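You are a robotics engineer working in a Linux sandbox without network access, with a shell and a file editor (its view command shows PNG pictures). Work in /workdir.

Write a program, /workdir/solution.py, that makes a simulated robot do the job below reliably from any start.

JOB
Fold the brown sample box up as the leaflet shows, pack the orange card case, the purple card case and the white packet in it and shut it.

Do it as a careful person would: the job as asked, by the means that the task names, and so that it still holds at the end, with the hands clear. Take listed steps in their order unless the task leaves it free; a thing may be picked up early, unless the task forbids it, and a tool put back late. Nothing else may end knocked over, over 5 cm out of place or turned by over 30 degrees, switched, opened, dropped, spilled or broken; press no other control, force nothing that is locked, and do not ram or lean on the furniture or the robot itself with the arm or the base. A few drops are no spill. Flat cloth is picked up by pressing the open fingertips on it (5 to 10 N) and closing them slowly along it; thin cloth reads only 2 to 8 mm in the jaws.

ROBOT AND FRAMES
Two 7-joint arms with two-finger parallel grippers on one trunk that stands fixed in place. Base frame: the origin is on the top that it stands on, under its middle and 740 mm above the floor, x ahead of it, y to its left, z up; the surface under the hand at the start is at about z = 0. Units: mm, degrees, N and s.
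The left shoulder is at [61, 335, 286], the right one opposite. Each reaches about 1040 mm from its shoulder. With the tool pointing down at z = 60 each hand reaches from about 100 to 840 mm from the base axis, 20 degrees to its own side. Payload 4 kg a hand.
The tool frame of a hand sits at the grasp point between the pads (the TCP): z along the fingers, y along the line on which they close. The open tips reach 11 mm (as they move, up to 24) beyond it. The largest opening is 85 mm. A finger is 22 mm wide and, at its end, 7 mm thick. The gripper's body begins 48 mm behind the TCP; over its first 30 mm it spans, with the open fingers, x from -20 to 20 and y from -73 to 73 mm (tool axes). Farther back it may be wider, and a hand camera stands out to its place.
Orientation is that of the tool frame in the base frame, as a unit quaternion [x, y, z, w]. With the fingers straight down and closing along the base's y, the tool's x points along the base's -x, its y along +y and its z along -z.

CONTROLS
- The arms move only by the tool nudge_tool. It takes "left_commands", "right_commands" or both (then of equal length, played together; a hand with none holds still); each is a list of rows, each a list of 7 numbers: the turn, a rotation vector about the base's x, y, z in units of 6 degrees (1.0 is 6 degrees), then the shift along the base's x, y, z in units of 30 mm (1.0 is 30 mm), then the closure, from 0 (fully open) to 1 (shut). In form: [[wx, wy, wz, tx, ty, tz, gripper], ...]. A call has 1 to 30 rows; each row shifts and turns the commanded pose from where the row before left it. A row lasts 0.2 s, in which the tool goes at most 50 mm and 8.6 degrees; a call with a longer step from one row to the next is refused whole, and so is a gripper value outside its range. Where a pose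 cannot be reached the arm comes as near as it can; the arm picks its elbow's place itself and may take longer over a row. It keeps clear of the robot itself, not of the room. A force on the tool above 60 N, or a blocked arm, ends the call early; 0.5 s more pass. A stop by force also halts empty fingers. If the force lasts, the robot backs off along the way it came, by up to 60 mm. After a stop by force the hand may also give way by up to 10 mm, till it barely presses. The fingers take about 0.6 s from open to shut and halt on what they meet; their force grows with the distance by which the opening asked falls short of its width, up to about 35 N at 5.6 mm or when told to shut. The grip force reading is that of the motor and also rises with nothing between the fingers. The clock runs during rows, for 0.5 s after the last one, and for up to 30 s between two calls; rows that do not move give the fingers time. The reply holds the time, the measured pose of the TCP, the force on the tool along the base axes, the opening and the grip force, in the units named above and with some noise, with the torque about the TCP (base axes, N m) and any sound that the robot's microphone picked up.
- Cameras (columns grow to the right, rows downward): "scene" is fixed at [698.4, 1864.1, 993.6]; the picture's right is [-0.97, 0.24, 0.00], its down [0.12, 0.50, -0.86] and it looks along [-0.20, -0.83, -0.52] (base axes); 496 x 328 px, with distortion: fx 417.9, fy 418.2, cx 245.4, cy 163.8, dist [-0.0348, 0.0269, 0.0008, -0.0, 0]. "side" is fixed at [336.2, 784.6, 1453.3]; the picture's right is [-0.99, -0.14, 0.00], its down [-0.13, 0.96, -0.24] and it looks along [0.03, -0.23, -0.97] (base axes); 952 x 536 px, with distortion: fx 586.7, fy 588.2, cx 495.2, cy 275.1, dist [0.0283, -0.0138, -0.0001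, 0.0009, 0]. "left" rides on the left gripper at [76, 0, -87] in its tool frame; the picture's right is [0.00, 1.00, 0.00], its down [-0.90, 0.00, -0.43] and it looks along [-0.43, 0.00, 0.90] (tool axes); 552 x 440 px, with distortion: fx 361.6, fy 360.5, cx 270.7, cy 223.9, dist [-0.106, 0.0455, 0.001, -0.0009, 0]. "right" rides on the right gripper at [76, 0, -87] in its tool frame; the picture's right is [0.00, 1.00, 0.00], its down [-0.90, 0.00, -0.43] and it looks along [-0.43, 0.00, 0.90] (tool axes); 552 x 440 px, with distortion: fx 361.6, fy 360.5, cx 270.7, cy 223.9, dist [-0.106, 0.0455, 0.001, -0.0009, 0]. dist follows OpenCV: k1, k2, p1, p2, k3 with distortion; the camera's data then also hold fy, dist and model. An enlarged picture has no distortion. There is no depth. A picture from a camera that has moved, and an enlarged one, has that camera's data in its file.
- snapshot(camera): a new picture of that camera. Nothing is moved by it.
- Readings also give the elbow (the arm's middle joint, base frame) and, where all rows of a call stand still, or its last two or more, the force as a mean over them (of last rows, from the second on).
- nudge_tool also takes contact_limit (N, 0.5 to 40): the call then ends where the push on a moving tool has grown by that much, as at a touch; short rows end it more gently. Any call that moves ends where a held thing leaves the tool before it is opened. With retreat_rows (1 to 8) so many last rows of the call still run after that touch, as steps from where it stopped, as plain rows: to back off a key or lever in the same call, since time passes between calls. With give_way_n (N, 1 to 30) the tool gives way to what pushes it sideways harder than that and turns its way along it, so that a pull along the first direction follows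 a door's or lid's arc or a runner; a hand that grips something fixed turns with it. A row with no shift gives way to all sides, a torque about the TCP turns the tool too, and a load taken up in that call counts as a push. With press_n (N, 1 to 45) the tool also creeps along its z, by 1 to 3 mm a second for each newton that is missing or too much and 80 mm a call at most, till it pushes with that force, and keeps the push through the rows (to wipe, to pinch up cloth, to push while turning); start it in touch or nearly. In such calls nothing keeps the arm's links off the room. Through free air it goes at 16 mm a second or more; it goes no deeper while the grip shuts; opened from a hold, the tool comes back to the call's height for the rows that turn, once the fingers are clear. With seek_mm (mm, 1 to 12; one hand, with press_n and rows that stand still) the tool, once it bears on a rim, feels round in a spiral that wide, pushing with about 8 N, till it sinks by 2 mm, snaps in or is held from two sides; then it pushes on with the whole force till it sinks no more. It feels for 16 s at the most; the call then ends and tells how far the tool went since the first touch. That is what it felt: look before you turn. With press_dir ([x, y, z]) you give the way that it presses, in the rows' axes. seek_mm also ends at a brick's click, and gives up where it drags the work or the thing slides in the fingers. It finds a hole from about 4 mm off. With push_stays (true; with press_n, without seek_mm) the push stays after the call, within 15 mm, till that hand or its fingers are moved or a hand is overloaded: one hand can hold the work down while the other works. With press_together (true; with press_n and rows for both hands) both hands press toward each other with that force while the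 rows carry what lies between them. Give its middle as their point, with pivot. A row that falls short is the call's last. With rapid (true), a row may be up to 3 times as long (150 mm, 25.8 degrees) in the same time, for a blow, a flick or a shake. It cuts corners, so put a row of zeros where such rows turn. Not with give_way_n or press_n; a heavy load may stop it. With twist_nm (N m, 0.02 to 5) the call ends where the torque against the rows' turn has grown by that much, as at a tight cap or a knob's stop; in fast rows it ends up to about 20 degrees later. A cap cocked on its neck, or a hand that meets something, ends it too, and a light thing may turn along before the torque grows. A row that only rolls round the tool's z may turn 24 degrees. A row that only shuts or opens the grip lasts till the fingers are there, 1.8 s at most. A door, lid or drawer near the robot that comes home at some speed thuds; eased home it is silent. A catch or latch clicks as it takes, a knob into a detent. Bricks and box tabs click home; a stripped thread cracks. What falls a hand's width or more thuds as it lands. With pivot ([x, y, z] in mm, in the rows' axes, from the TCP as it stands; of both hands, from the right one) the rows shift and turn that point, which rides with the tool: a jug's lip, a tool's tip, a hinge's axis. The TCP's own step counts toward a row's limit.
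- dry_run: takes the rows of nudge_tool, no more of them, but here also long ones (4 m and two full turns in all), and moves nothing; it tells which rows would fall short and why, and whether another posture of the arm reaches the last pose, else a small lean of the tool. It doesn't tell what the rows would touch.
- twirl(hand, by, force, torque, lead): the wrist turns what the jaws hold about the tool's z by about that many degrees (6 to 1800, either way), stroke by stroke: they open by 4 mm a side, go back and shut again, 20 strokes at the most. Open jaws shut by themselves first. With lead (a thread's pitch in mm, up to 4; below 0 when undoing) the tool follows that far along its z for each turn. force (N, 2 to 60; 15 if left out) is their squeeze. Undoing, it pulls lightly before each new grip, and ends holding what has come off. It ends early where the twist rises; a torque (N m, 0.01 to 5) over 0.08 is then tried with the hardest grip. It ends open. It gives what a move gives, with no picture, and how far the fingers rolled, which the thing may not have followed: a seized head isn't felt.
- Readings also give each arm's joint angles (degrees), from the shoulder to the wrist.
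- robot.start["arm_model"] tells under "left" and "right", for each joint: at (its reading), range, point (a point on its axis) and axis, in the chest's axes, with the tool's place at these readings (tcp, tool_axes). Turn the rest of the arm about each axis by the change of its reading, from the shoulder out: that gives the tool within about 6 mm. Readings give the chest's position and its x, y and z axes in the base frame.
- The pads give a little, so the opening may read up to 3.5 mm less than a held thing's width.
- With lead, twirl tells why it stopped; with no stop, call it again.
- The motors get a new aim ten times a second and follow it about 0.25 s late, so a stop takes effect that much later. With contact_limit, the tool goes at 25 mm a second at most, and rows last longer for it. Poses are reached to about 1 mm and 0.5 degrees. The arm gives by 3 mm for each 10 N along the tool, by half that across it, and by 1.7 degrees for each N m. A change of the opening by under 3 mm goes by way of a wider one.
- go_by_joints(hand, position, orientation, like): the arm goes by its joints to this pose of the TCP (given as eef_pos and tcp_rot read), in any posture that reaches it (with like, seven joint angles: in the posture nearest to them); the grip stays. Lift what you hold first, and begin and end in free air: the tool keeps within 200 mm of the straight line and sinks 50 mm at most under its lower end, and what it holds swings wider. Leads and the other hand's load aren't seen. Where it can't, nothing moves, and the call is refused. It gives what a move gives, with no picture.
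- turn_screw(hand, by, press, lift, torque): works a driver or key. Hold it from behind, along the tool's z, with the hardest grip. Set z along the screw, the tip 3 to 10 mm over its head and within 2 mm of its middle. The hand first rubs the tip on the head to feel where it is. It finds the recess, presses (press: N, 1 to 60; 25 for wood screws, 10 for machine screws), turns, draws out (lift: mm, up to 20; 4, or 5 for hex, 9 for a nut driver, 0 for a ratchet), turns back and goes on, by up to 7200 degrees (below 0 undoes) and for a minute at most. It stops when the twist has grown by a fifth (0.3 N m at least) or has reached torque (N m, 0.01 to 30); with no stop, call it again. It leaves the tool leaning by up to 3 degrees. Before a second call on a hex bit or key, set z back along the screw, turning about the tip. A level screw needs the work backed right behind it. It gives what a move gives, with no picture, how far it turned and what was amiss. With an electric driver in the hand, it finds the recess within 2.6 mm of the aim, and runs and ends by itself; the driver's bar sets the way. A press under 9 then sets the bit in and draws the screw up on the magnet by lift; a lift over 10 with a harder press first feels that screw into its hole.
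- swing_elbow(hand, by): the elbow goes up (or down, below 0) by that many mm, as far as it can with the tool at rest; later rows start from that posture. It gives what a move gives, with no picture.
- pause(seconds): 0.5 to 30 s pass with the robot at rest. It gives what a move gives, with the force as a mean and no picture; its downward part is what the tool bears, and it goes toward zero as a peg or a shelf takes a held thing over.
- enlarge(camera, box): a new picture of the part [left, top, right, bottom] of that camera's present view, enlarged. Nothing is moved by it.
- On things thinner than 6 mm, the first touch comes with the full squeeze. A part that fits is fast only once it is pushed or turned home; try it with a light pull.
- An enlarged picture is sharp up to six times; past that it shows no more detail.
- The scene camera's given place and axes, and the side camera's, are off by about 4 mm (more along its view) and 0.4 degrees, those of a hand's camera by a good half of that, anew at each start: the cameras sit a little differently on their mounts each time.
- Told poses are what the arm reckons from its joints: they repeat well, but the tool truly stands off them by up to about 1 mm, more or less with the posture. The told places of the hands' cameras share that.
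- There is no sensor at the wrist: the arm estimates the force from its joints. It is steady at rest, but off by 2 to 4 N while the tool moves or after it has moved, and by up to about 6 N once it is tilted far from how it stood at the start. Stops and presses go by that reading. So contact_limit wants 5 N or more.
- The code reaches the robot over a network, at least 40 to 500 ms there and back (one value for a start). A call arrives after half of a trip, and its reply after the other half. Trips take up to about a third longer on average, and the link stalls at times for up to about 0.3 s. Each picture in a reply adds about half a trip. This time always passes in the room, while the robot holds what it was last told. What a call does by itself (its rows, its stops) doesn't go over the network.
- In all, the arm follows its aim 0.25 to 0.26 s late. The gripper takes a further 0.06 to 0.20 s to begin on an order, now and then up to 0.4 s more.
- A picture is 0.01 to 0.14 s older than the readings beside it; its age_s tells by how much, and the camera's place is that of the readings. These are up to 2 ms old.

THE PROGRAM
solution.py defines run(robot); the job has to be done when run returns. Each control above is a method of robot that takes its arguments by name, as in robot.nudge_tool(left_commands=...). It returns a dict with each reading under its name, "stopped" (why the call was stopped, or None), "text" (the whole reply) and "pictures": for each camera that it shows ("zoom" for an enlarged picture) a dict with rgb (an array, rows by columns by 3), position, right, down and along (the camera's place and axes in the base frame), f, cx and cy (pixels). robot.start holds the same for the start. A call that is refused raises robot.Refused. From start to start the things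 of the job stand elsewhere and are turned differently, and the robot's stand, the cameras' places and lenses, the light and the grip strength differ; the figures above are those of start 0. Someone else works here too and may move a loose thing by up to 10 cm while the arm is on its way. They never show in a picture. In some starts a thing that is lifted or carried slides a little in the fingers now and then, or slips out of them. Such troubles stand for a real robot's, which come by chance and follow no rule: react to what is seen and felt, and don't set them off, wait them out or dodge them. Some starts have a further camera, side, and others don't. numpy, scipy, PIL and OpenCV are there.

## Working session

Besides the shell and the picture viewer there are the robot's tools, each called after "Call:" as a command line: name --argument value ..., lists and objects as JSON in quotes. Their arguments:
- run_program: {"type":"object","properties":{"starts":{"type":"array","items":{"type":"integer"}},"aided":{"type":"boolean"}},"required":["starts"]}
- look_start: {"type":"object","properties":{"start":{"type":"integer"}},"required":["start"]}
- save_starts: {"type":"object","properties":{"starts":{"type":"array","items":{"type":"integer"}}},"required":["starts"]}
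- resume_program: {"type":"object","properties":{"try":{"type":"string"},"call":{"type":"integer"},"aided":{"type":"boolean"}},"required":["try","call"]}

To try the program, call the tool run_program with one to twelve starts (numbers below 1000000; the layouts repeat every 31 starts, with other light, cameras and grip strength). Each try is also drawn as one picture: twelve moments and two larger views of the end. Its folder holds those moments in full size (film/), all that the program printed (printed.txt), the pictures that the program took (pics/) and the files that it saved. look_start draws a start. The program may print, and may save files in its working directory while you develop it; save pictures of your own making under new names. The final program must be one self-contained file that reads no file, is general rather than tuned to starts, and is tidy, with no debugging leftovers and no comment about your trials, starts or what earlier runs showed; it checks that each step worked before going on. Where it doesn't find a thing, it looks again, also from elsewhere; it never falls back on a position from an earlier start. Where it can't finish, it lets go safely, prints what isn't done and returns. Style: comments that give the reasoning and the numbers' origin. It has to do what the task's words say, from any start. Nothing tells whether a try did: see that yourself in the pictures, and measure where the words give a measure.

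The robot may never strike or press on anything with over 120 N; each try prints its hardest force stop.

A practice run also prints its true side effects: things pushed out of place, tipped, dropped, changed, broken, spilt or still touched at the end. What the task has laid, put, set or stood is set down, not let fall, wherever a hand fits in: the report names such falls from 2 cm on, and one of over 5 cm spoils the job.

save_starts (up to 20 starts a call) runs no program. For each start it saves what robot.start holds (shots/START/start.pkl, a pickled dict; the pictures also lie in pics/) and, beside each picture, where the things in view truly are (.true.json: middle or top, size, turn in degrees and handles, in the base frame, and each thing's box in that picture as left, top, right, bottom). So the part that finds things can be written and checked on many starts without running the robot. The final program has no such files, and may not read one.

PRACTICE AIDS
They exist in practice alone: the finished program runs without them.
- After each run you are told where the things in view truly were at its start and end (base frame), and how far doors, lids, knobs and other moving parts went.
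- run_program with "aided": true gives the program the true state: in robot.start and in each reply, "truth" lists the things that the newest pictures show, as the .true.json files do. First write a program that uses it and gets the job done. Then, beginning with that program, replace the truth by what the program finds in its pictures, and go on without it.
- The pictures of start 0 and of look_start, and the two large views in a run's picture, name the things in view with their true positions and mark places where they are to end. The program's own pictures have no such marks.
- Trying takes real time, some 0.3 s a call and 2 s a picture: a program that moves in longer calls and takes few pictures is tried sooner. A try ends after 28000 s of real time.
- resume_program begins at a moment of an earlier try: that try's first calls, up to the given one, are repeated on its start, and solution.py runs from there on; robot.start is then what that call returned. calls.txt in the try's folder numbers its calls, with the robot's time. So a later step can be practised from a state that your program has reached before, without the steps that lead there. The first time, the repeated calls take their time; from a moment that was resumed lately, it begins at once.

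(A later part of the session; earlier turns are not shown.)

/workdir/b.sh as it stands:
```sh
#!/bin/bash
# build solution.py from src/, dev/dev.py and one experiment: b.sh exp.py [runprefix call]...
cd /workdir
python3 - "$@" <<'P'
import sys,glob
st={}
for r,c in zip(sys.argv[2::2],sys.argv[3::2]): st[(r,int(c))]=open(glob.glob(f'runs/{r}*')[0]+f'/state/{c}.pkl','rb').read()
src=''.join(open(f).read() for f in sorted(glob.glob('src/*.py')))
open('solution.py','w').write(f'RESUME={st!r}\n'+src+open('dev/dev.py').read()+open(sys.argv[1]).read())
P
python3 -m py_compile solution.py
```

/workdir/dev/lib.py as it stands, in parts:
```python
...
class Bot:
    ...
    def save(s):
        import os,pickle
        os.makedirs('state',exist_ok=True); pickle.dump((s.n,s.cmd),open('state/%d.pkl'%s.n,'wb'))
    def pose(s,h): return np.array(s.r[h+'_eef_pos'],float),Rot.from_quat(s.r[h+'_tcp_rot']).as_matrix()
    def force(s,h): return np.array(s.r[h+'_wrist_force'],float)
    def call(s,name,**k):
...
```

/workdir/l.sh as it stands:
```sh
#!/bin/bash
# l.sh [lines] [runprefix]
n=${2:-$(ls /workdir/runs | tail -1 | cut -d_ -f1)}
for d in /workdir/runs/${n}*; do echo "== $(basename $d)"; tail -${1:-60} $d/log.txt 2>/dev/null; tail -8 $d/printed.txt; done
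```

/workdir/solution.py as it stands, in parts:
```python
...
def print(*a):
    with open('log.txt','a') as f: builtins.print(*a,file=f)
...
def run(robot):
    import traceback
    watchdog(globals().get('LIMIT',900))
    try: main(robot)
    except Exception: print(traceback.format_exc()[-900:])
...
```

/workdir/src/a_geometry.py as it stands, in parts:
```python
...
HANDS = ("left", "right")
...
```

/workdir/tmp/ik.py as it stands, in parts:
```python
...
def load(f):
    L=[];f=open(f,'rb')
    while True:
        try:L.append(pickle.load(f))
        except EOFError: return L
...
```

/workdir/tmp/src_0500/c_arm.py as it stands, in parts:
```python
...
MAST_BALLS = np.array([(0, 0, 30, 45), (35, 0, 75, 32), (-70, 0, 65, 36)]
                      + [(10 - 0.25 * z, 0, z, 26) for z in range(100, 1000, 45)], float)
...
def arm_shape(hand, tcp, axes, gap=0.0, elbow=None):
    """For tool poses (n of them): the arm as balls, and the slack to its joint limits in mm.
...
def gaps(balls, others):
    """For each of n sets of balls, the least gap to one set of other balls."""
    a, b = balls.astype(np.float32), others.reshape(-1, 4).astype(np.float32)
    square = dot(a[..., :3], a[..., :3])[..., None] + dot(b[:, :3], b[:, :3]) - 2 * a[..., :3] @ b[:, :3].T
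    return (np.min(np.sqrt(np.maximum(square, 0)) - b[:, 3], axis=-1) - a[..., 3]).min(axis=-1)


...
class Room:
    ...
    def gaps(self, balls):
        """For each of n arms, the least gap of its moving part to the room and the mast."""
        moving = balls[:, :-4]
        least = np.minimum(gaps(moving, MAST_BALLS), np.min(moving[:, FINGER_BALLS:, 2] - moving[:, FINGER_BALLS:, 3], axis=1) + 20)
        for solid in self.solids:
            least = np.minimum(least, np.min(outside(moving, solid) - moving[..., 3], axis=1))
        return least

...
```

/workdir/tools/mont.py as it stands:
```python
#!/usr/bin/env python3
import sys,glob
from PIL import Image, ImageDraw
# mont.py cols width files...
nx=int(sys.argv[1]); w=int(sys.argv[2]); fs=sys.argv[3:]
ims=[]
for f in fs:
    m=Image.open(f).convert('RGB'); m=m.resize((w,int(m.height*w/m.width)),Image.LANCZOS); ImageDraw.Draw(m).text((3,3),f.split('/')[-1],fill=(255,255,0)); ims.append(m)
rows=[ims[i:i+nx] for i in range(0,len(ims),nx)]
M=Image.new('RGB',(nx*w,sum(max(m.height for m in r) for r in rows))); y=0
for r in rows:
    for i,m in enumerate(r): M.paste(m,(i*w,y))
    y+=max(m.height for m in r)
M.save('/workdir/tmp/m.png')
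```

```bash
cd /workdir; ./l.sh 50 | sed 's/ d\[0.0, 0.0\] 0.0//; s/\[-\?0.0, /[/' | cut -c1-150
```

```text
== 062_start26
[143] == left side
[146]    make way left
[151]    plan 35 worker right cam -180 hold [55, 0, 3] z[0.0, -1.0] cpu 0
   TEXT 152 stopped in row 20 (right hand): the arm was blocked; the commanded pose is now the measured one
[152] pump stopped in row 20 (right hand): the arm was blocked; the commanded pose is now the measured one d[15.7, 1.8] -0.3 FW=44 LS=92 LFE=88 RS=82 
[153] rest d[25.7, 2.6] 0.3  | r [-156.4, 0.6, 75.0] f[1, 1, 0]
[154] pump None d[40.0, 3.9] 0.6  | r [-93.0, 0.5, 7.5] f[-3, 0, 0]
[155] rest d[40.2, 3.9] 0.6  | r [-156.5, 0.2, 74.5] f[0, 0, 0]
[156] pump None d[40.2, 3.9] 0.6  | r [-93.3, 0.5, 7.2] f[-1, 1, 2]
[157] rest d[40.2, 3.9] 0.6  | r [-156.5, 0.3, 74.1] f[0, 0, 1]
[158] pump None d[40.2, 3.9] 0.6  | r [-93.1, 0.2, 7.0] f[0, 1, 1]
[159] rest d[40.2, 3.9] 0.6  | r [-156.1, -0.2, 74.8] f[-1, 1, 1]
[159] look t=414 d[40.2, 3.9] 0.6 box [392.0, -139.0] y-172.5 
[159] == left front ear
[164]    plan 35 worker right cam -135 hold [70, -25, 3] z[0.0, -1.0] cpu 0
[165] look t=430 box [392.0, -139.0] y-172.5 FW=18 LS=81 LFE=84 RFE=60
[165] == right front ear
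[169]    plan 35 worker left cam 90 hold [-70, 25, 3] z[0.0, -1.0] cpu 0
[170] look t=444 d[-5.0, 0.0] -1.9 box [396.6, -138.2] y-174.5 FW=32 RFE=87
[170] == front wall
[174] look t=453 d[2.5, -0.6] 0.1 box [394.0, -137.8] y-174.4 
[175]    plan 31 worker left cam 180 hold [-70, 35, 6] z[0.22, -0.1, -0.97] cpu 0
[177] look t=463 box [394.0, -137.8] y-174.4 FW=47 WT=26
[177] == inner wall
[182]    plan 31 worker left cam 90 hold [0, 185, 6] z[0.19, -0.15, -0.97] cpu 0
[183] ready t=474 box [394.0, -137.7] y-174.4 FW=47 WT=26 IW=4 LFE=84 LBE=-38 RFE=87 | l [0.3, -114.7, 108.1] f[0, 0, 1] | r [1.6, 185.0, 4.2] f[1, 1,
[184] 9 FW=45 WT=47 IW=11 | l [0.1, -95.4, 82.6] f[0, -4, 8]
[185] 12 aim [-67.8, 84.3] p[0, 3, -9] lead 5  d[0.0, 0.1] 0.1 FW=61 WT=52 IW=12 LBE=0 RS=83 | l [0.2, -66.9, 83.0] f[2, -1, 7]
[186] 15 aim [-43.6, 74.0] p[0, 2, -8] lead 5  d[0.0, 0.1] 0.1 FW=75 WT=61 IW=14 LFE=87 | l [0.3, -42.8, 73.0] f[-1, -1, 6]
[187] 18 aim [-30.8, 56.3] p[0, -1, -8] lead 6  d[0.0, 0.1] 0.1 FW=78 WT=81 IW=15 LS=86 LFE=88 RS=86 RFE=88 | l [0.4, -32.3, 53.8] f[-1, 0, 6]
[188] 21 aim [-27.0, 42.7] p[0, -2, -12] lead 9  d[0.0, 0.1] 0.1 FW=81 WT=90 IW=20 LS=90 LFE=89 RS=90 RFE=89 | l [-0.0, -29.6, 40.0] f[-1, 0, 10]
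[189] 24 aim [-26.0, 41.0] p[0, -2, -24] lead 18  d[0.0, 0.1] 0.1 FW=83 WT=81 IW=43 | l [0.3, -30.6, 31.9] f[-1, 0, 13]
[190] 27 aim [-26.0, 40.0] p[0, -11, -31] lead 27  d[0.0, 0.1] 0.1 FW=87 WT=82 IW=63 | l [0.3, -35.8, 20.6] f[-1, 6, 3]
[191] 30 aim [-27.3, 37.3] p[0, -17, -33] lead 32  d[0.0, 0.1] 0.1 FW=89 WT=93 IW=67 | l [0.3, -41.9, 14.5] f[-1, 7, 3]
[192] 33 aim [-29.3, 33.3] p[0, -23, -29] lead 33  d[0.0, 0.1] 0.1  | l [0.3, -42.0, 14.5] f[0, 12, 5]
[193] 36 aim [-31.6, 30.6] p[0, -27, -25] lead 34  d[0.0, 0.1] 0.1  | l [0.4, -42.4, 14.5] f[0, 19, 6]
[194] 39 aim [-36.6, 26.5] p[0, -26, -19] lead 30  d[-0.1, -1.1] -0.1  | l [0.3, -43.6, 14.9] f[1, 21, 6]
[195] 42 aim [-41.5, 22.5] p[0, -24, -14] lead 26  d[-1.3, -2.6] 0.1  | l [-0.1, -44.9, 15.3] f[0, 23, 5]
[196] 45 aim [-46.4, 18.4] p[0, -23, -8] lead 22  d[-1.1, -3.4] -0.1 WT=91 IW=69 | l [-0.4, -46.1, 15.6] f[-1, 25, 6]
[197] 48 aim [-51.4, 14.3] p[0, -21, -2] lead 18  d[-1.2, -4.0] -0.1 WT=88 IW=75 | l [-0.5, -47.7, 16.2] f[0, 26, 5]
[198] 51 aim [-53.0, 13.0] p[0, -14, 0] lead 11  d[-1.2, -4.0] -0.1 WT=86 IW=78 | l [-0.5, -48.3, 16.2] f[1, 19, 6]
[199] 54 aim [-47.0, 14.0] p[0, 0, 0] lead 0  d[-1.2, -4.0] -0.1 IW=74 | l [-0.9, -45.4, 15.9] f[0, 1, 5]
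[200] 57 aim [-35.0, 32.7] p[0, 0, 0] lead 0  d[-1.2, -4.0] -0.1 FW=81 WT=71 IW=55 | l [-0.8, -34.1, 33.8] f[1, 1, 3]
[201] 60 aim [-51.0, 65.9] p[0, 0, 0] lead 0  d[-1.2, -3.9] -0.1 FW=50 WT=53 IW=42 LFE=87 RS=0 RFE=87 | l [-1.1, -50.3, 66.5] f[1, -1, 2]
[202] 63 aim [-67.0, 50.0] p[0, 0, 0] lead 0  d[-1.2, -3.9] -0.1 FW=42 WT=51 IW=41 | l [-1.5, -66.7, 50.2] f[-1, 0, 2]
[203] 66 aim [-67.0, 49.0] p[0, 0, -17] lead 12  d[-1.1, -4.0] -0.1 FW=40 WT=50 IW=40 LS=0 RS=90 | l [1.0, -71.1, 38.1] f[0, 0, 2]
[204] 69 aim [-67.0, 48.0] p[0, 0, -34] lead 24  d[-1.1, -4.0] -0.1 FW=32 WT=54 IW=43 LFE=85 | l [3.1, -75.1, 26.7] f[0, -1, 2]
[205] 72 aim [-67.0, 49.0] p[0, 0, -17] lead 12  d[-1.1, -4.0] -0.1 FW=38 WT=51 IW=41 | l [1.2, -70.6, 38.5] f[1, 0, 1]
[206] 75 aim [-67.0, 67.5] p[0, 0, 0] lead 0  d[-1.1, -4.0] -0.1  | l [-1.2, -66.0, 68.1] f[1, -2, 0]
[207] 78 aim [-67.0, 85.0] p[0, 0, 0] lead 0  d[-1.2, -3.9] -0.1 LS=90 RS=0 | l [-1.3, -67.0, 85.2] f[0, -1, 0]
```

```bash
cd /workdir && python3 - <<'P'
s=open('b.sh').read()
s=s.replace("cd /workdir\n","cd /workdir\necho 'def run(robot): pass' > solution.py\n")
s=s.replace("for r,c in zip(sys.argv[2::2],sys.argv[3::2]): st[(r,int(c))]=open(glob.glob(f'runs/{r}*')[0]+f'/state/{c}.pkl','rb').read()",
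"""import os
for r,c in zip(sys.argv[2::2],sys.argv[3::2]):
    d=glob.glob(f'runs/{r}*')[0]; n=min(k for k in (int(f[:-4]) for f in os.listdir(d+'/state')) if k>=int(c)); st[(r,int(c))]=open(d+f'/state/{n}.pkl','rb').read()
    if n!=int(c): print('state',n,'for',c)""")
open('b.sh','w').write(s)
P
./b.sh dev/g4.py 061_start26 177; wc -l solution.py
```

```text
state 178 for 177
1770 solution.py
```

Call:
resume_program --try "061_start26" --call 177 --aided true

```text
start 26: the program ran to its end; ended at 407 s after 32 calls; force stops 0; side effects: samples lid is still touched; picture: runs/063_start26/film.png
truly, at the start (base frame, mm): brown sample box middle [218.0, 77.0, 2.0], turned 172.0 degrees; orange card case middle [474.0, -4.0, 9.0], turned -36.0 degrees; brown sample box inside top [218.0, 75.0, 3.0], turned 172.0 degrees; purple card case middle [364.0, -264.0, 9.0], turned -152.0 degrees; white packet middle [483.0, -217.0, 10.0], turned -101.0 degrees; brown sample box left front ear middle [374.0, 152.0, 2.0], turned to -0.0 degrees (shut 90.0, open 0.0); brown sample box left side middle [361.0, 56.0, 2.0], turned to 0.0 degrees (shut 90.0, open 0.0); brown sample box left back ear middle [347.0, -36.0, 2.0], turned to 0.0 degrees (shut 90.0, open 0.0); brown sample box front wall middle [231.0, 170.0, 2.0], turned to -0.0 degrees (shut 90.0, open 0.0); brown sample box wall top middle [235.0, 196.0, 2.0], turned to -0.0 degrees (shut 90.0, open 0.0); brown sample box inner wall middle [239.0, 221.0, 2.0], turned to -0.0 degrees (shut 90.0, open 0.0); brown sample box left lid wing middle [324.0, -127.0, 2.0], turned to 0.0 degrees (shut 90.0, open 0.0); brown sample box back wall middle [204.0, -16.0, 2.0], turned to -0.0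 degrees (shut 90.0, open 0.0); brown sample box lid flap middle [179.0, -188.0, 2.0], turned to 0.0 degrees (shut 90.0, open 0.0); brown sample box lid middle [191.0, -104.0, 2.0], turned to -0.0 degrees (shut 90.0, open 0.0); brown sample box right front ear middle [89.0, 194.0, 2.0], turned to -0.0 degrees (shut 90.0, open 0.0)
truly, at the end (base frame, mm): brown sample box middle [432.0, -128.0, 2.0], turned -173.0 degrees; orange card case middle [704.0, -271.0, 9.0], turned -69.0 degrees; brown sample box inside top [433.0, -130.0, 3.0], turned -173.0 degrees; purple card case middle [354.0, -516.0, 9.0], turned 164.0 degrees; white packet middle [494.0, -514.0, 10.0], turned -139.0 degrees; brown sample box lid middle [454.0, -310.0, 1.0], turned to 0.1 degrees (shut 90.0, open 0.0); brown sample box inner wall middle [423.0, -44.0, 51.0], turned to 58.2 degrees (shut 90.0, open 0.0); brown sample box wall top middle [420.0, -25.0, 37.0], turned to 46.6 degrees (shut 90.0, open 0.0); brown sample box lid flap middle [463.0, -394.0, 2.0], turned to 0.3 degrees (shut 90.0, open 0.0); brown sample box front wall middle [422.0, -41.0, 18.0], turned to 45.1 degrees (shut 90.0, open 0.0); brown sample box back wall middle [443.0, -222.0, 2.0], turned to -0.2 degrees (shut 90.0, open 0.0); brown sample box right front ear middle [332.0, -70.0, 24.0], turned to 87.4 degrees (shut 90.0, open 0.0); brown sample box left front ear middle [516.0, -48.0, 24.0], turned to 87.4 degrees (shut 90.0, open 0.0); brown sample box left lid wing middle [587.0, -297.0, 2.0], turned to 0.4 degrees (shut 90.0, open 0.0); brown sample box right lid wing middle [321.0, -328.0, 2.0], turned to 0.3 degrees (shut 90.0, open 0.0); brown sample box right side middle [312.0, -142.0, 24.0],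 turned to 90.6 degrees (shut 90.0, open 0.0)
truly, parts that move: brown sample box left front ear turns from 90 (shut) to 0 (open) degrees: -0 at the start, -0 to 89.6 on the way, 87.4 at the end; brown sample box left side turns from 90 (shut) to 0 (open) degrees: 0 at the start, 0 to 90.3 on the way, 90.2 at the end; brown sample box left back ear turns from 90 (shut) to 0 (open) degrees: 0 at the start, -38 to 0 on the way, -38 at the end; brown sample box front wall turns from 90 (shut) to 0 (open) degrees: -0 at the start, -0 to 89.4 on the way, 45.1 at the end; brown sample box wall top turns from 90 (shut) to 0 (open) degrees: -0 at the start, -0 to 92 on the way, 46.6 at the end; brown sample box inner wall turns from 90 (shut) to 0 (open) degrees: -0 at the start, -0 to 104.1 on the way, 58.2 at the end; brown sample box left lid wing turns from 90 (shut) to 0 (open) degrees: 0 at the start, 0 to 0.4 on the way, 0.4 at the end; brown sample box back wall turns from 90 (shut) to 0 (open) degrees: -0 at the start, -1.2 to -0 on the way, -0.2 at the end
```

```bash
cd /workdir; ./l.sh 50 | sed 's/ d\[-\?0.[0-3], -\?0.[0-3]\] -\?0.[0-3]//; s/\[-\?0.0, /[/; s/^\[[0-9]*\] //; s/ lead / L/' | cut -c1-150
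```

```text
== 063_start26
resume ('061_start26', 177)
ready t=371 box [431.7, -132.0] y-173.2 FW=46 WT=25 IW=4 LFE=80 LBE=-38 RFE=80 | l [0.4, -119.1, 105.4] f[-1, 1, 2] | r [1.1, 184.8, 4.5] f[2, 0, 44]
12 FW=58 WT=54 IW=13 LFE=83 LBE=0 RS=82 RFE=83 | l [0.7, -69.7, 81.7] f[-1, -1, 6]
14 aim [-53.1, 79.1] p[0, 3, -8] L5  FW=69 WT=58 LFE=85 RFE=85 | l [0.6, -53.2, 77.6] f[-1, -1, 5]
16 aim [-39.4, 69.8] p[0, 1, -8] L6  FW=75 WT=68 LFE=87 RFE=87 | l [0.7, -39.8, 67.3] f[-1, 0, 4]
18 aim [-33.4, 56.1] p[0, -1, -8] L6  FW=76 WT=83 IW=16 LS=87 LFE=88 RS=87 RFE=88 | l [0.7, -34.9, 53.7] f[-2, 3, 6]
20 aim [-32.4, 47.9] p[0, -2, -10] L8  WT=92 LS=90 LFE=89 RS=90 RFE=89 | l [0.8, -34.5, 45.1] f[-1, -1, 10]
22 aim [-32.2, 45.7] p[0, -4, -15] L13  FW=77 WT=85 IW=28 | l [0.9, -34.3, 41.8] f[-1, 2, 12]
24 aim [-32.7, 43.2] p[0, -4, -22] L19  FW=78 WT=78 IW=40 | l [0.8, -34.8, 38.2] f[-3, 5, 17]
26 aim [-33.7, 40.0] p[0, -7, -27] L23  FW=83 WT=55 IW=80 | l [0.8, -37.5, 30.2] f[-2, 7, 14]
28 aim [-35.0, 36.0] p[0, -10, -28] L25  FW=88 WT=77 IW=88 | l [1.9, -45.4, 16.3] f[-2, 5, 1]
30 aim [-36.3, 32.0] p[0, -13, -27] L26  WT=80 | l [2.2, -46.8, 14.9] f[-2, 6, 5]
32 aim [-37.5, 28.0] p[0, -14, -24] L25  d[0.0, -0.4] 0.0  | l [2.1, -46.7, 14.6] f[-2, 7, 7]
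34 aim [-38.5, 24.0] p[0, -14, -20] L22  d[0.0, -0.4] 0.0  | l [1.9, -46.5, 13.5] f[0, 8, 7]
36 aim [-39.8, 20.4] p[0, -14, -16] L20  d[0.0, -0.4] 0.0  | l [1.8, -46.5, 13.3] f[0, 8, 7]
38 aim [-41.4, 17.2] p[0, -14, -12] L17  d[0.0, -0.4] 0.0  | l [1.7, -46.6, 13.1] f[0, 9, 6]
40 aim [-43.0, 14.0] p[0, -14, -8] L15  d[0.0, -0.4] 0.0  | l [1.4, -46.4, 12.2] f[2, 9, 8]
42 aim [-46.3, 13.6] p[0, -16, -5] L16  d[-0.0, -0.6] 0.0  | l [1.3, -46.3, 12.6] f[1, 18, 5]
44 aim [-49.7, 13.3] p[0, -19, -3] L16  d[-0.4, -2.6] -0.0 WT=76 IW=93 | l [0.7, -49.3, 13.1] f[0, 20, 2]
46 aim [-53.0, 13.0] p[0, -21, 0] L17  d[-1.2, -3.9] -0.1 WT=71 IW=102 BW=-1 | l [-0.4, -53.5, 13.4] f[0, 19, 3]
48 aim [-53.0, 13.0] p[0, -14, 0] L12  d[-1.2, -3.9] -0.1 WT=70 IW=104 | l [-0.4, -54.0, 13.3] f[-1, 11, 2]
50 aim [-53.0, 13.0] p[0, 0, 0] L0  d[-1.2, -3.9] -0.1  | l [-0.3, -53.5, 13.2] f[-1, -1, 0]
52 aim [-41.0, 15.0] p[0, 0, 0] L0  d[-1.2, -3.9] -0.1 FW=87 WT=70 IW=86 | l [-0.2, -42.0, 15.5] f[-1, 1, 3]
54 aim [-35.0, 32.7] p[0, 0, 0] L0  d[-1.2, -3.9] -0.1 FW=79 WT=58 IW=70 | l [0.2, -34.9, 34.0] f[0, 1, 3]
56 aim [-35.0, 66.0] p[0, 0, 0] L0  d[-1.2, -3.9] -0.1 FW=50 WT=47 IW=58 LS=0 LFE=87 RFE=87 | l [0.5, -36.2, 66.4] f[0, -1, -1]
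58 aim [-67.0, 66.0] p[0, 0, 0] L0  d[-1.2, -3.9] -0.1  | l [0.4, -68.3, 66.6] f[1, 0, 0]
60 aim [-67.0, 50.0] p[0, 0, 0] L0  d[-1.2, -3.9] -0.1 FW=44 WT=55 IW=69 | l [0.3, -67.9, 50.5] f[-1, 1, 2]
62 aim [-67.0, 49.2] p[0, 0, -12] L9  d[-1.2, -3.9] -0.1 FW=45 LFE=88 | l [0.4, -67.0, 49.3] f[-1, 2, 12]
64 aim [-67.0, 48.4] p[0, 0, -24] L18  d[-1.2, -3.9] -0.1 WT=54 IW=70 BW=-0 | l [0.4, -66.9, 49.0] f[-2, 3, 23]
66 aim [-67.0, 48.0] p[0, 0, -30] L22  d[-1.2, -3.9] -0.1 WT=52 IW=73 | l [0.5, -66.9, 48.7] f[-1, 2, 32]
68 aim [-67.0, 49.3] p[0, 0, -10] L7  d[-1.2, -3.9] -0.1  | l [0.5, -67.0, 49.2] f[-1, 3, 10]
70 aim [-67.0, 67.5] p[0, 0, 0] L0  d[-1.2, -3.9] -0.1 WT=47 IW=58 | l [0.4, -68.1, 67.9] f[1, 0, 1]
72 aim [-67.0, 85.0] p[0, 0, 0] L0  d[-1.2, -3.9] -0.1  | l [-0.2, -67.6, 85.2] f[0, 0, 0]
```

```bash
cd /workdir
cat > tmp/t8.py <<'P'
import sys; sys.path.insert(0,'/workdir/tools')
from off import *
import os
def st(run,n):
    d=glob.glob(f'/workdir/runs/{run}*')[0]; k=min(k for k in (int(f[:-4]) for f in os.listdir(d+'/state')) if k>=n)
    return pickle.load(open(f'{d}/state/{k}.pkl','rb'))
names=['f']*4+['h%d'%i for i in range(11)]+['fore']*4+['elbow']+['up']*6+['base']*3
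for run,n in (('055_start0',91),('055_start0',92),('055_start7',3),('055_start7',4),('055_start3',136)):
    _,aim,d=st(run,n); B={h:arm_shape(h,aim[h]['tcp'],aim[h]['axes'],aim[h]['gap'])[0][0] for h in HANDS}
    D=np.linalg.norm(B['left'][:,None,:3]-B['right'][None,:,:3],axis=2)-B['left'][:,None,3]-B['right'][None,:,3]
    i,k=np.unravel_index(D.argmin(),D.shape)
    print(run,n,{h:aim[h]['tcp'].round().tolist() for h in HANDS},'apart',D.min().round(),names[i],names[k],'mast',[gaps(B[h][None,:-4],MAST_BALLS).round() for h in HANDS])
P
python3 tmp/t8.py; python3 tools/mont.py 3 520 runs/055_start7/film/{03,06,11}*.png
```

```text
055_start0 91 {'left': [705.0, 255.0, 113.0], 'right': [343.0, 463.0, 36.0]} apart 13.0 up fore mast [array([293.], dtype=float32), array([171.], dtype=float32)]
055_start0 92 {'left': [705.0, 255.0, 113.0], 'right': [343.0, 462.0, 65.0]} apart -4.0 up fore mast [array([293.], dtype=float32), array([173.], dtype=float32)]
055_start7 3 {'left': [374.0, -44.0, 277.0], 'right': [272.0, -475.0, 98.0]} apart 271.0 h4 up mast [array([261.], dtype=float32), array([302.], dtype=float32)]
055_start7 4 {'left': [154.0, -259.0, 101.0], 'right': [272.0, -475.0, 98.0]} apart 9.0 h2 base mast [array([145.], dtype=float32), array([302.], dtype=float32)]
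055_start3 136 {'left': [296.0, -149.0, 98.0], 'right': [476.0, -39.0, 98.0]} apart 28.0 fore fore mast [array([219.], dtype=float32), array([269.], dtype=float32)]
```

View /workdir/tmp/m.png

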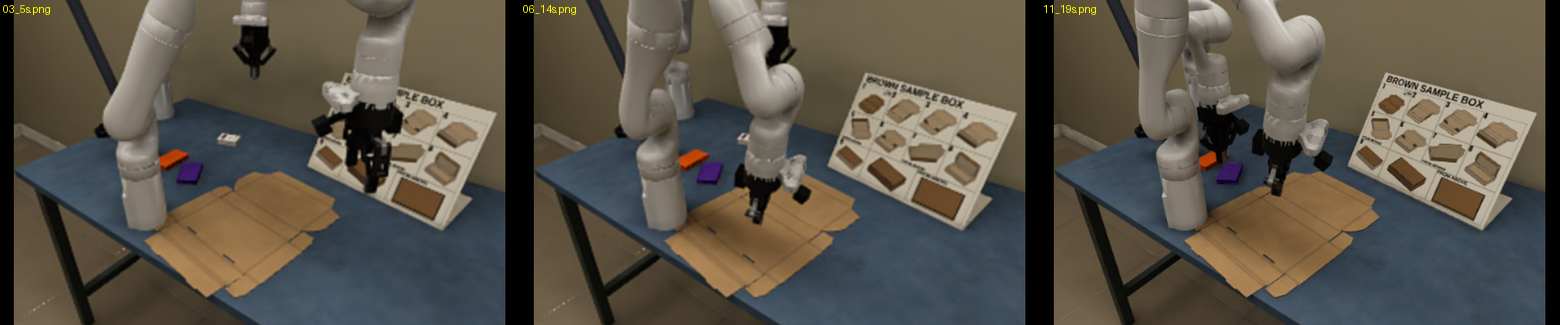

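```bash
cd /workdir && wc -l src/* dev/*.py && cat src/a_geometry.py src/b_box.py
```

```text
    93 src/a_geometry.py
   126 src/b_box.py
   138 src/c_arm.py
   199 src/d_hands.py
   136 src/e_plan.py
   282 src/f_strokes.py
   174 src/f_tmove.py
   292 src/g_work.py
    73 src/h_view.py
    87 src/i_room.py
    28 dev/cal.py
   143 dev/dev.py
    16 dev/e1.py
     4 dev/e10.py
     3 dev/e11.py
     9 dev/e12.py
     6 dev/e13.py
     4 dev/e14.py
    22 dev/e15.py
    41 dev/e16.py
    52 dev/e17.py
    14 dev/e18.py
    10 dev/e19.py
    18 dev/e2.py
    41 dev/e20.py
     9 dev/e21.py
     9 dev/e22.py
     7 dev/e23.py
    26 dev/e24.py
    23 dev/e25.py
     5 dev/e26.py
     7 dev/e27.py
    18 dev/e28.py
     5 dev/e29.py
    31 dev/e3.py
    13 dev/e30.py
    20 dev/e31.py
    24 dev/e32.py
    38 dev/e33.py
    37 dev/e34.py
    37 dev/e35.py
    16 dev/e36.py
    27 dev/e4.py
    14 dev/e5.py
    25 dev/e6.py
    15 dev/e7.py
    14 dev/e8.py
    16 dev/e9.py
     8 dev/f1.py
    13 dev/g1.py
    27 dev/g2.py
    25 dev/g3.py
    26 dev/g4.py
   124 dev/lib.py
  2670 total
import functools
import itertools
import math

import cv2
import numpy as np
from scipy.spatial.transform import Rotation

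X, Y, Z = np.eye(3)
HANDS = ("left", "right")
OTHER = {"left": "right", "right": "left"}


class Trouble(Exception):
    """A step could not be done; the text says which."""


# ---------------------------------------------------------------- geometry

def unit(v):
    v = np.asarray(v, float)
    return v / np.maximum(np.linalg.norm(v, axis=-1, keepdims=True), 1e-9)


def dot(a, b):
    return np.sum(a * b, axis=-1)


def cos(degrees):
    return np.cos(np.radians(degrees))


def sin(degrees):
    return np.sin(np.radians(degrees))


def wrap(degrees):
    return (degrees + 180) % 360 - 180


def bearing(v):
    v = np.asarray(v, float)
    return np.degrees(np.arctan2(v[..., 1], v[..., 0]))


def level(degrees):
    """The level unit vector with this bearing."""
    degrees = np.asarray(degrees, float)
    return np.stack([cos(degrees), sin(degrees), np.zeros_like(degrees)], axis=-1)


def turn(vector):
    """The rotation matrix of a rotation vector in degrees."""
    return Rotation.from_rotvec(np.radians(vector)).as_matrix()


def turn_vector(matrix):
    return np.degrees(Rotation.from_matrix(matrix).as_rotvec())


def downward(camera, lean=(0.0, 0.0, 0.0)):
    """Tool axes with the fingers down, the camera on the side with that bearing and
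    the wrist leaning over by the level vector `lean` (degrees)."""
    x = level(camera)
    z = np.broadcast_to(-Z, x.shape)
    return turn(np.cross(Z, lean)) @ np.stack([x, np.cross(z, x), z], axis=-1)



def grid(xs, ys):
    """Points on the table's plane, x along the columns."""
    x, y = np.meshgrid(xs, ys)
    return np.stack([x, y, np.zeros_like(x)], axis=-1).astype(float)


def outside(points, solid):
    """How far points lie outside a convex solid, which is rows of outward normal and offset."""
    return np.max(points[..., :3] @ solid[:, :3].T - solid[:, 3], axis=-1)


class Frame:
    """The place and turn of a thing that lies level."""

    def __init__(self, x, y, yaw, z=0.0):
        self.origin = np.array([x, y, z], float)
        self.yaw = yaw
        self.axes = turn(yaw * Z)

    def point(self, local):
        return self.origin + np.asarray(local, float) @ self.axes.T

    def local(self, point):
        return (np.asarray(point, float) - self.origin) @ self.axes

# ---------------------------------------------------------------- the box

# The box's own frame: origin on the table under the middle of the floor, x along its
# width, y toward the lid. All sizes are measured on pictures of the flat blank.
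CARD = 3.0                       # thickness; the creases lie in its middle
HALF_X, HALF_Y = 121.5, 71.5     # floor, to its creases
WALL = 45.0                      # height of the walls
EAR_Y = 68.0                     # where the ears hinge on the sides
TOP, INNER = 7.0, 42.0           # wall top and inner wall, without the tabs
LID_X, LID = 117.0, 133.0        # half width and depth of the lid
FLAP = 37.0                      # lid flap and lid wings
FRONT_CREASE = -HALF_Y - WALL
LID_CREASE = HALF_Y + WALL
FLAP_CREASE = LID_CREASE + LID
SIDES = {"left": -1, "right": 1}
SLOTS = [[(s * 49, -66.8), (s * 85.6, -66.8), (s * 85.6, -62.3), (s * 49, -62.3)] for s in (-1, 1)]


def both_halves(half):
    return half + [(-x, y) for x, y in reversed(half)]


def make_panels():
    """name: (panel it hangs on, point of the crease, direction away from the crease, outline)"""
    panels = {
        "floor": (None, (0, HALF_Y), -Y, both_halves([(122.5, -71.5), (122.5, 71.5)])),
        "front wall": ("floor", (0, -HALF_Y), -Y, both_halves([(122.5, -71.5), (122.5, -117)])),
        "wall top": ("front wall", (0, FRONT_CREASE), -Y, both_halves([(118.7, -116.5), (118.3, -123.5)])),
        "inner wall": ("wall top", (0, FRONT_CREASE - TOP), -Y, both_halves(
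            [(118.3, -123.5), (116, -166), (84.6, -166), (82.7, -169), (52, -169), (49.6, -166)])),
        "back wall": ("floor", (0, HALF_Y), Y, both_halves([(122, 71.5), (122, 117.5)])),
        "lid": ("back wall", (0, LID_CREASE), Y, both_halves([(117.6, 116.5), (117.6, 250.5)])),
        "lid flap": ("lid", (0, FLAP_CREASE), Y, both_halves([(112, 249.5), (100.5, 286.7)])),
    }
    for side, s in SIDES.items():
        def mirrored(outline):
            return [(s * x, y) for x, y in outline]
        panels[side + " side"] = ("floor", (s * HALF_X, 0), s * X, mirrored(
            [(121.5, -68.8), (166.5, -68.8), (166.5, 68.8), (121.5, 68.8)]))
        panels[side + " front ear"] = (side + " side", (0, -EAR_Y), -Y, mirrored(
            [(124.8, -68), (164.7, -68), (164.7, -107), (155, -126.3), (124.8, -126.3)]))
        panels[side + " back ear"] = (side + " side", (0, EAR_Y), Y, mirrored(
            [(124.8, 68), (164.7, 68), (164.7, 101.2), (154.8, 121), (124.8, 121)]))
        panels[side + " lid wing"] = ("lid", (s * LID_X, 0), s * X, mirrored(
            [(117, 123.6), (124.8, 125.1), (132.1, 130), (139.7, 138.4), (147.1, 150.3),
             (154.2, 164.3), (154.2, 229), (117, 243.5)]))
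    return panels


PANELS = make_panels()


class Box(Frame):
    """Where the box lies and how far each crease is folded (degrees from flat)."""

    def __init__(self, x, y, yaw, folds=None):
        super().__init__(x, y, yaw)
        self.folds = {**dict.fromkeys(PANELS, 0.0), **(folds or {})}

    def at(self, x, y, yaw):
        return Box(x, y, yaw, self.folds)

    def folded(self, folds):
        return Box(*self.origin[:2], self.yaw, {**self.folds, **folds})

    def lid_down(self):
        """The box with its lid pinned to the table: the back wall's crease then tips the tray up."""
        bend = self.folds["back wall"] + self.folds["lid"]
        return self.folded({"floor": bend, "back wall": bend, "lid": 0.0})

    def placing(self, name):
        """Rotation and shift that take a panel from the flat blank to its place."""
        parent, crease, away, _ = PANELS[name]
        axes, origin = self.placing(parent) if parent else (self.axes, self.origin)
        fold = turn(self.folds[name] * np.cross(away, Z))
        hinge = np.array([*crease, CARD / 2])
        return axes @ fold, origin + axes @ (hinge - fold @ hinge)

    def on_panel(self, name, flat, depth=CARD / 2):
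        """Where points of the flat blank now are; depth 0 is the box's outer face."""
        axes, origin = self.placing(name)
        flat = np.asarray(flat, float)
        return origin + np.concatenate([flat, np.full((*flat.shape[:-1], 1), depth)], axis=-1) @ axes.T

    def outline(self, name, depth=CARD / 2):
        return self.on_panel(name, PANELS[name][3], depth)

    def cloud(self):
        """Points all over the card, to keep the hands off it."""
        return self.point(folded_points(tuple(self.folds.items())))


@functools.lru_cache(maxsize=500)
def folded_points(folds):
    box = Box(0, 0, 0, dict(folds))
    return np.vstack([box.on_panel(name, cover(panel[3])) for name, panel in PANELS.items()])


def cover(outline, spacing=24.0):
    """Points on the rim and the face of an outline, at most `spacing` apart."""
    corners = np.array(outline, float)
    rim = [a + (b - a) * t for a, b in zip(corners, np.roll(corners, -1, axis=0))
           for t in np.linspace(0, 1, math.ceil(np.linalg.norm(b - a) / spacing), endpoint=False)]
    low, high = corners.min(0), corners.max(0)
    xs, ys = (np.linspace(a, b, math.ceil((b - a) / spacing) + 1)[1:-1] for a, b in zip(low, high))
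    face = [(x, y) for x in xs for y in ys if cv2.pointPolygonTest(corners.astype(np.float32), (x, y), False) > 0]
    return np.array(rim + face)


# Width, length and height of what is packed.
SIZES = {"orange card case": (59, 99, 18), "purple card case": (59, 99, 18), "white packet": (44, 66, 20)}


class Item(Frame):
    """A thing to pack: origin under its middle, x along its width."""

    def __init__(self, name, x, y, yaw, z=0.0):
        super().__init__(x, y, yaw, z)
        self.name, self.size = name, np.array(SIZES[name], float)

    def balls(self):
        half = (self.size - self.size[2]) / 2
        spots = grid(np.linspace(-half[0], half[0], 3), np.linspace(-half[1], half[1], 5)).reshape(-1, 3)
        return as_balls(self.point(spots + self.size[2] / 2 * Z), 0.7 * self.size[2])
```

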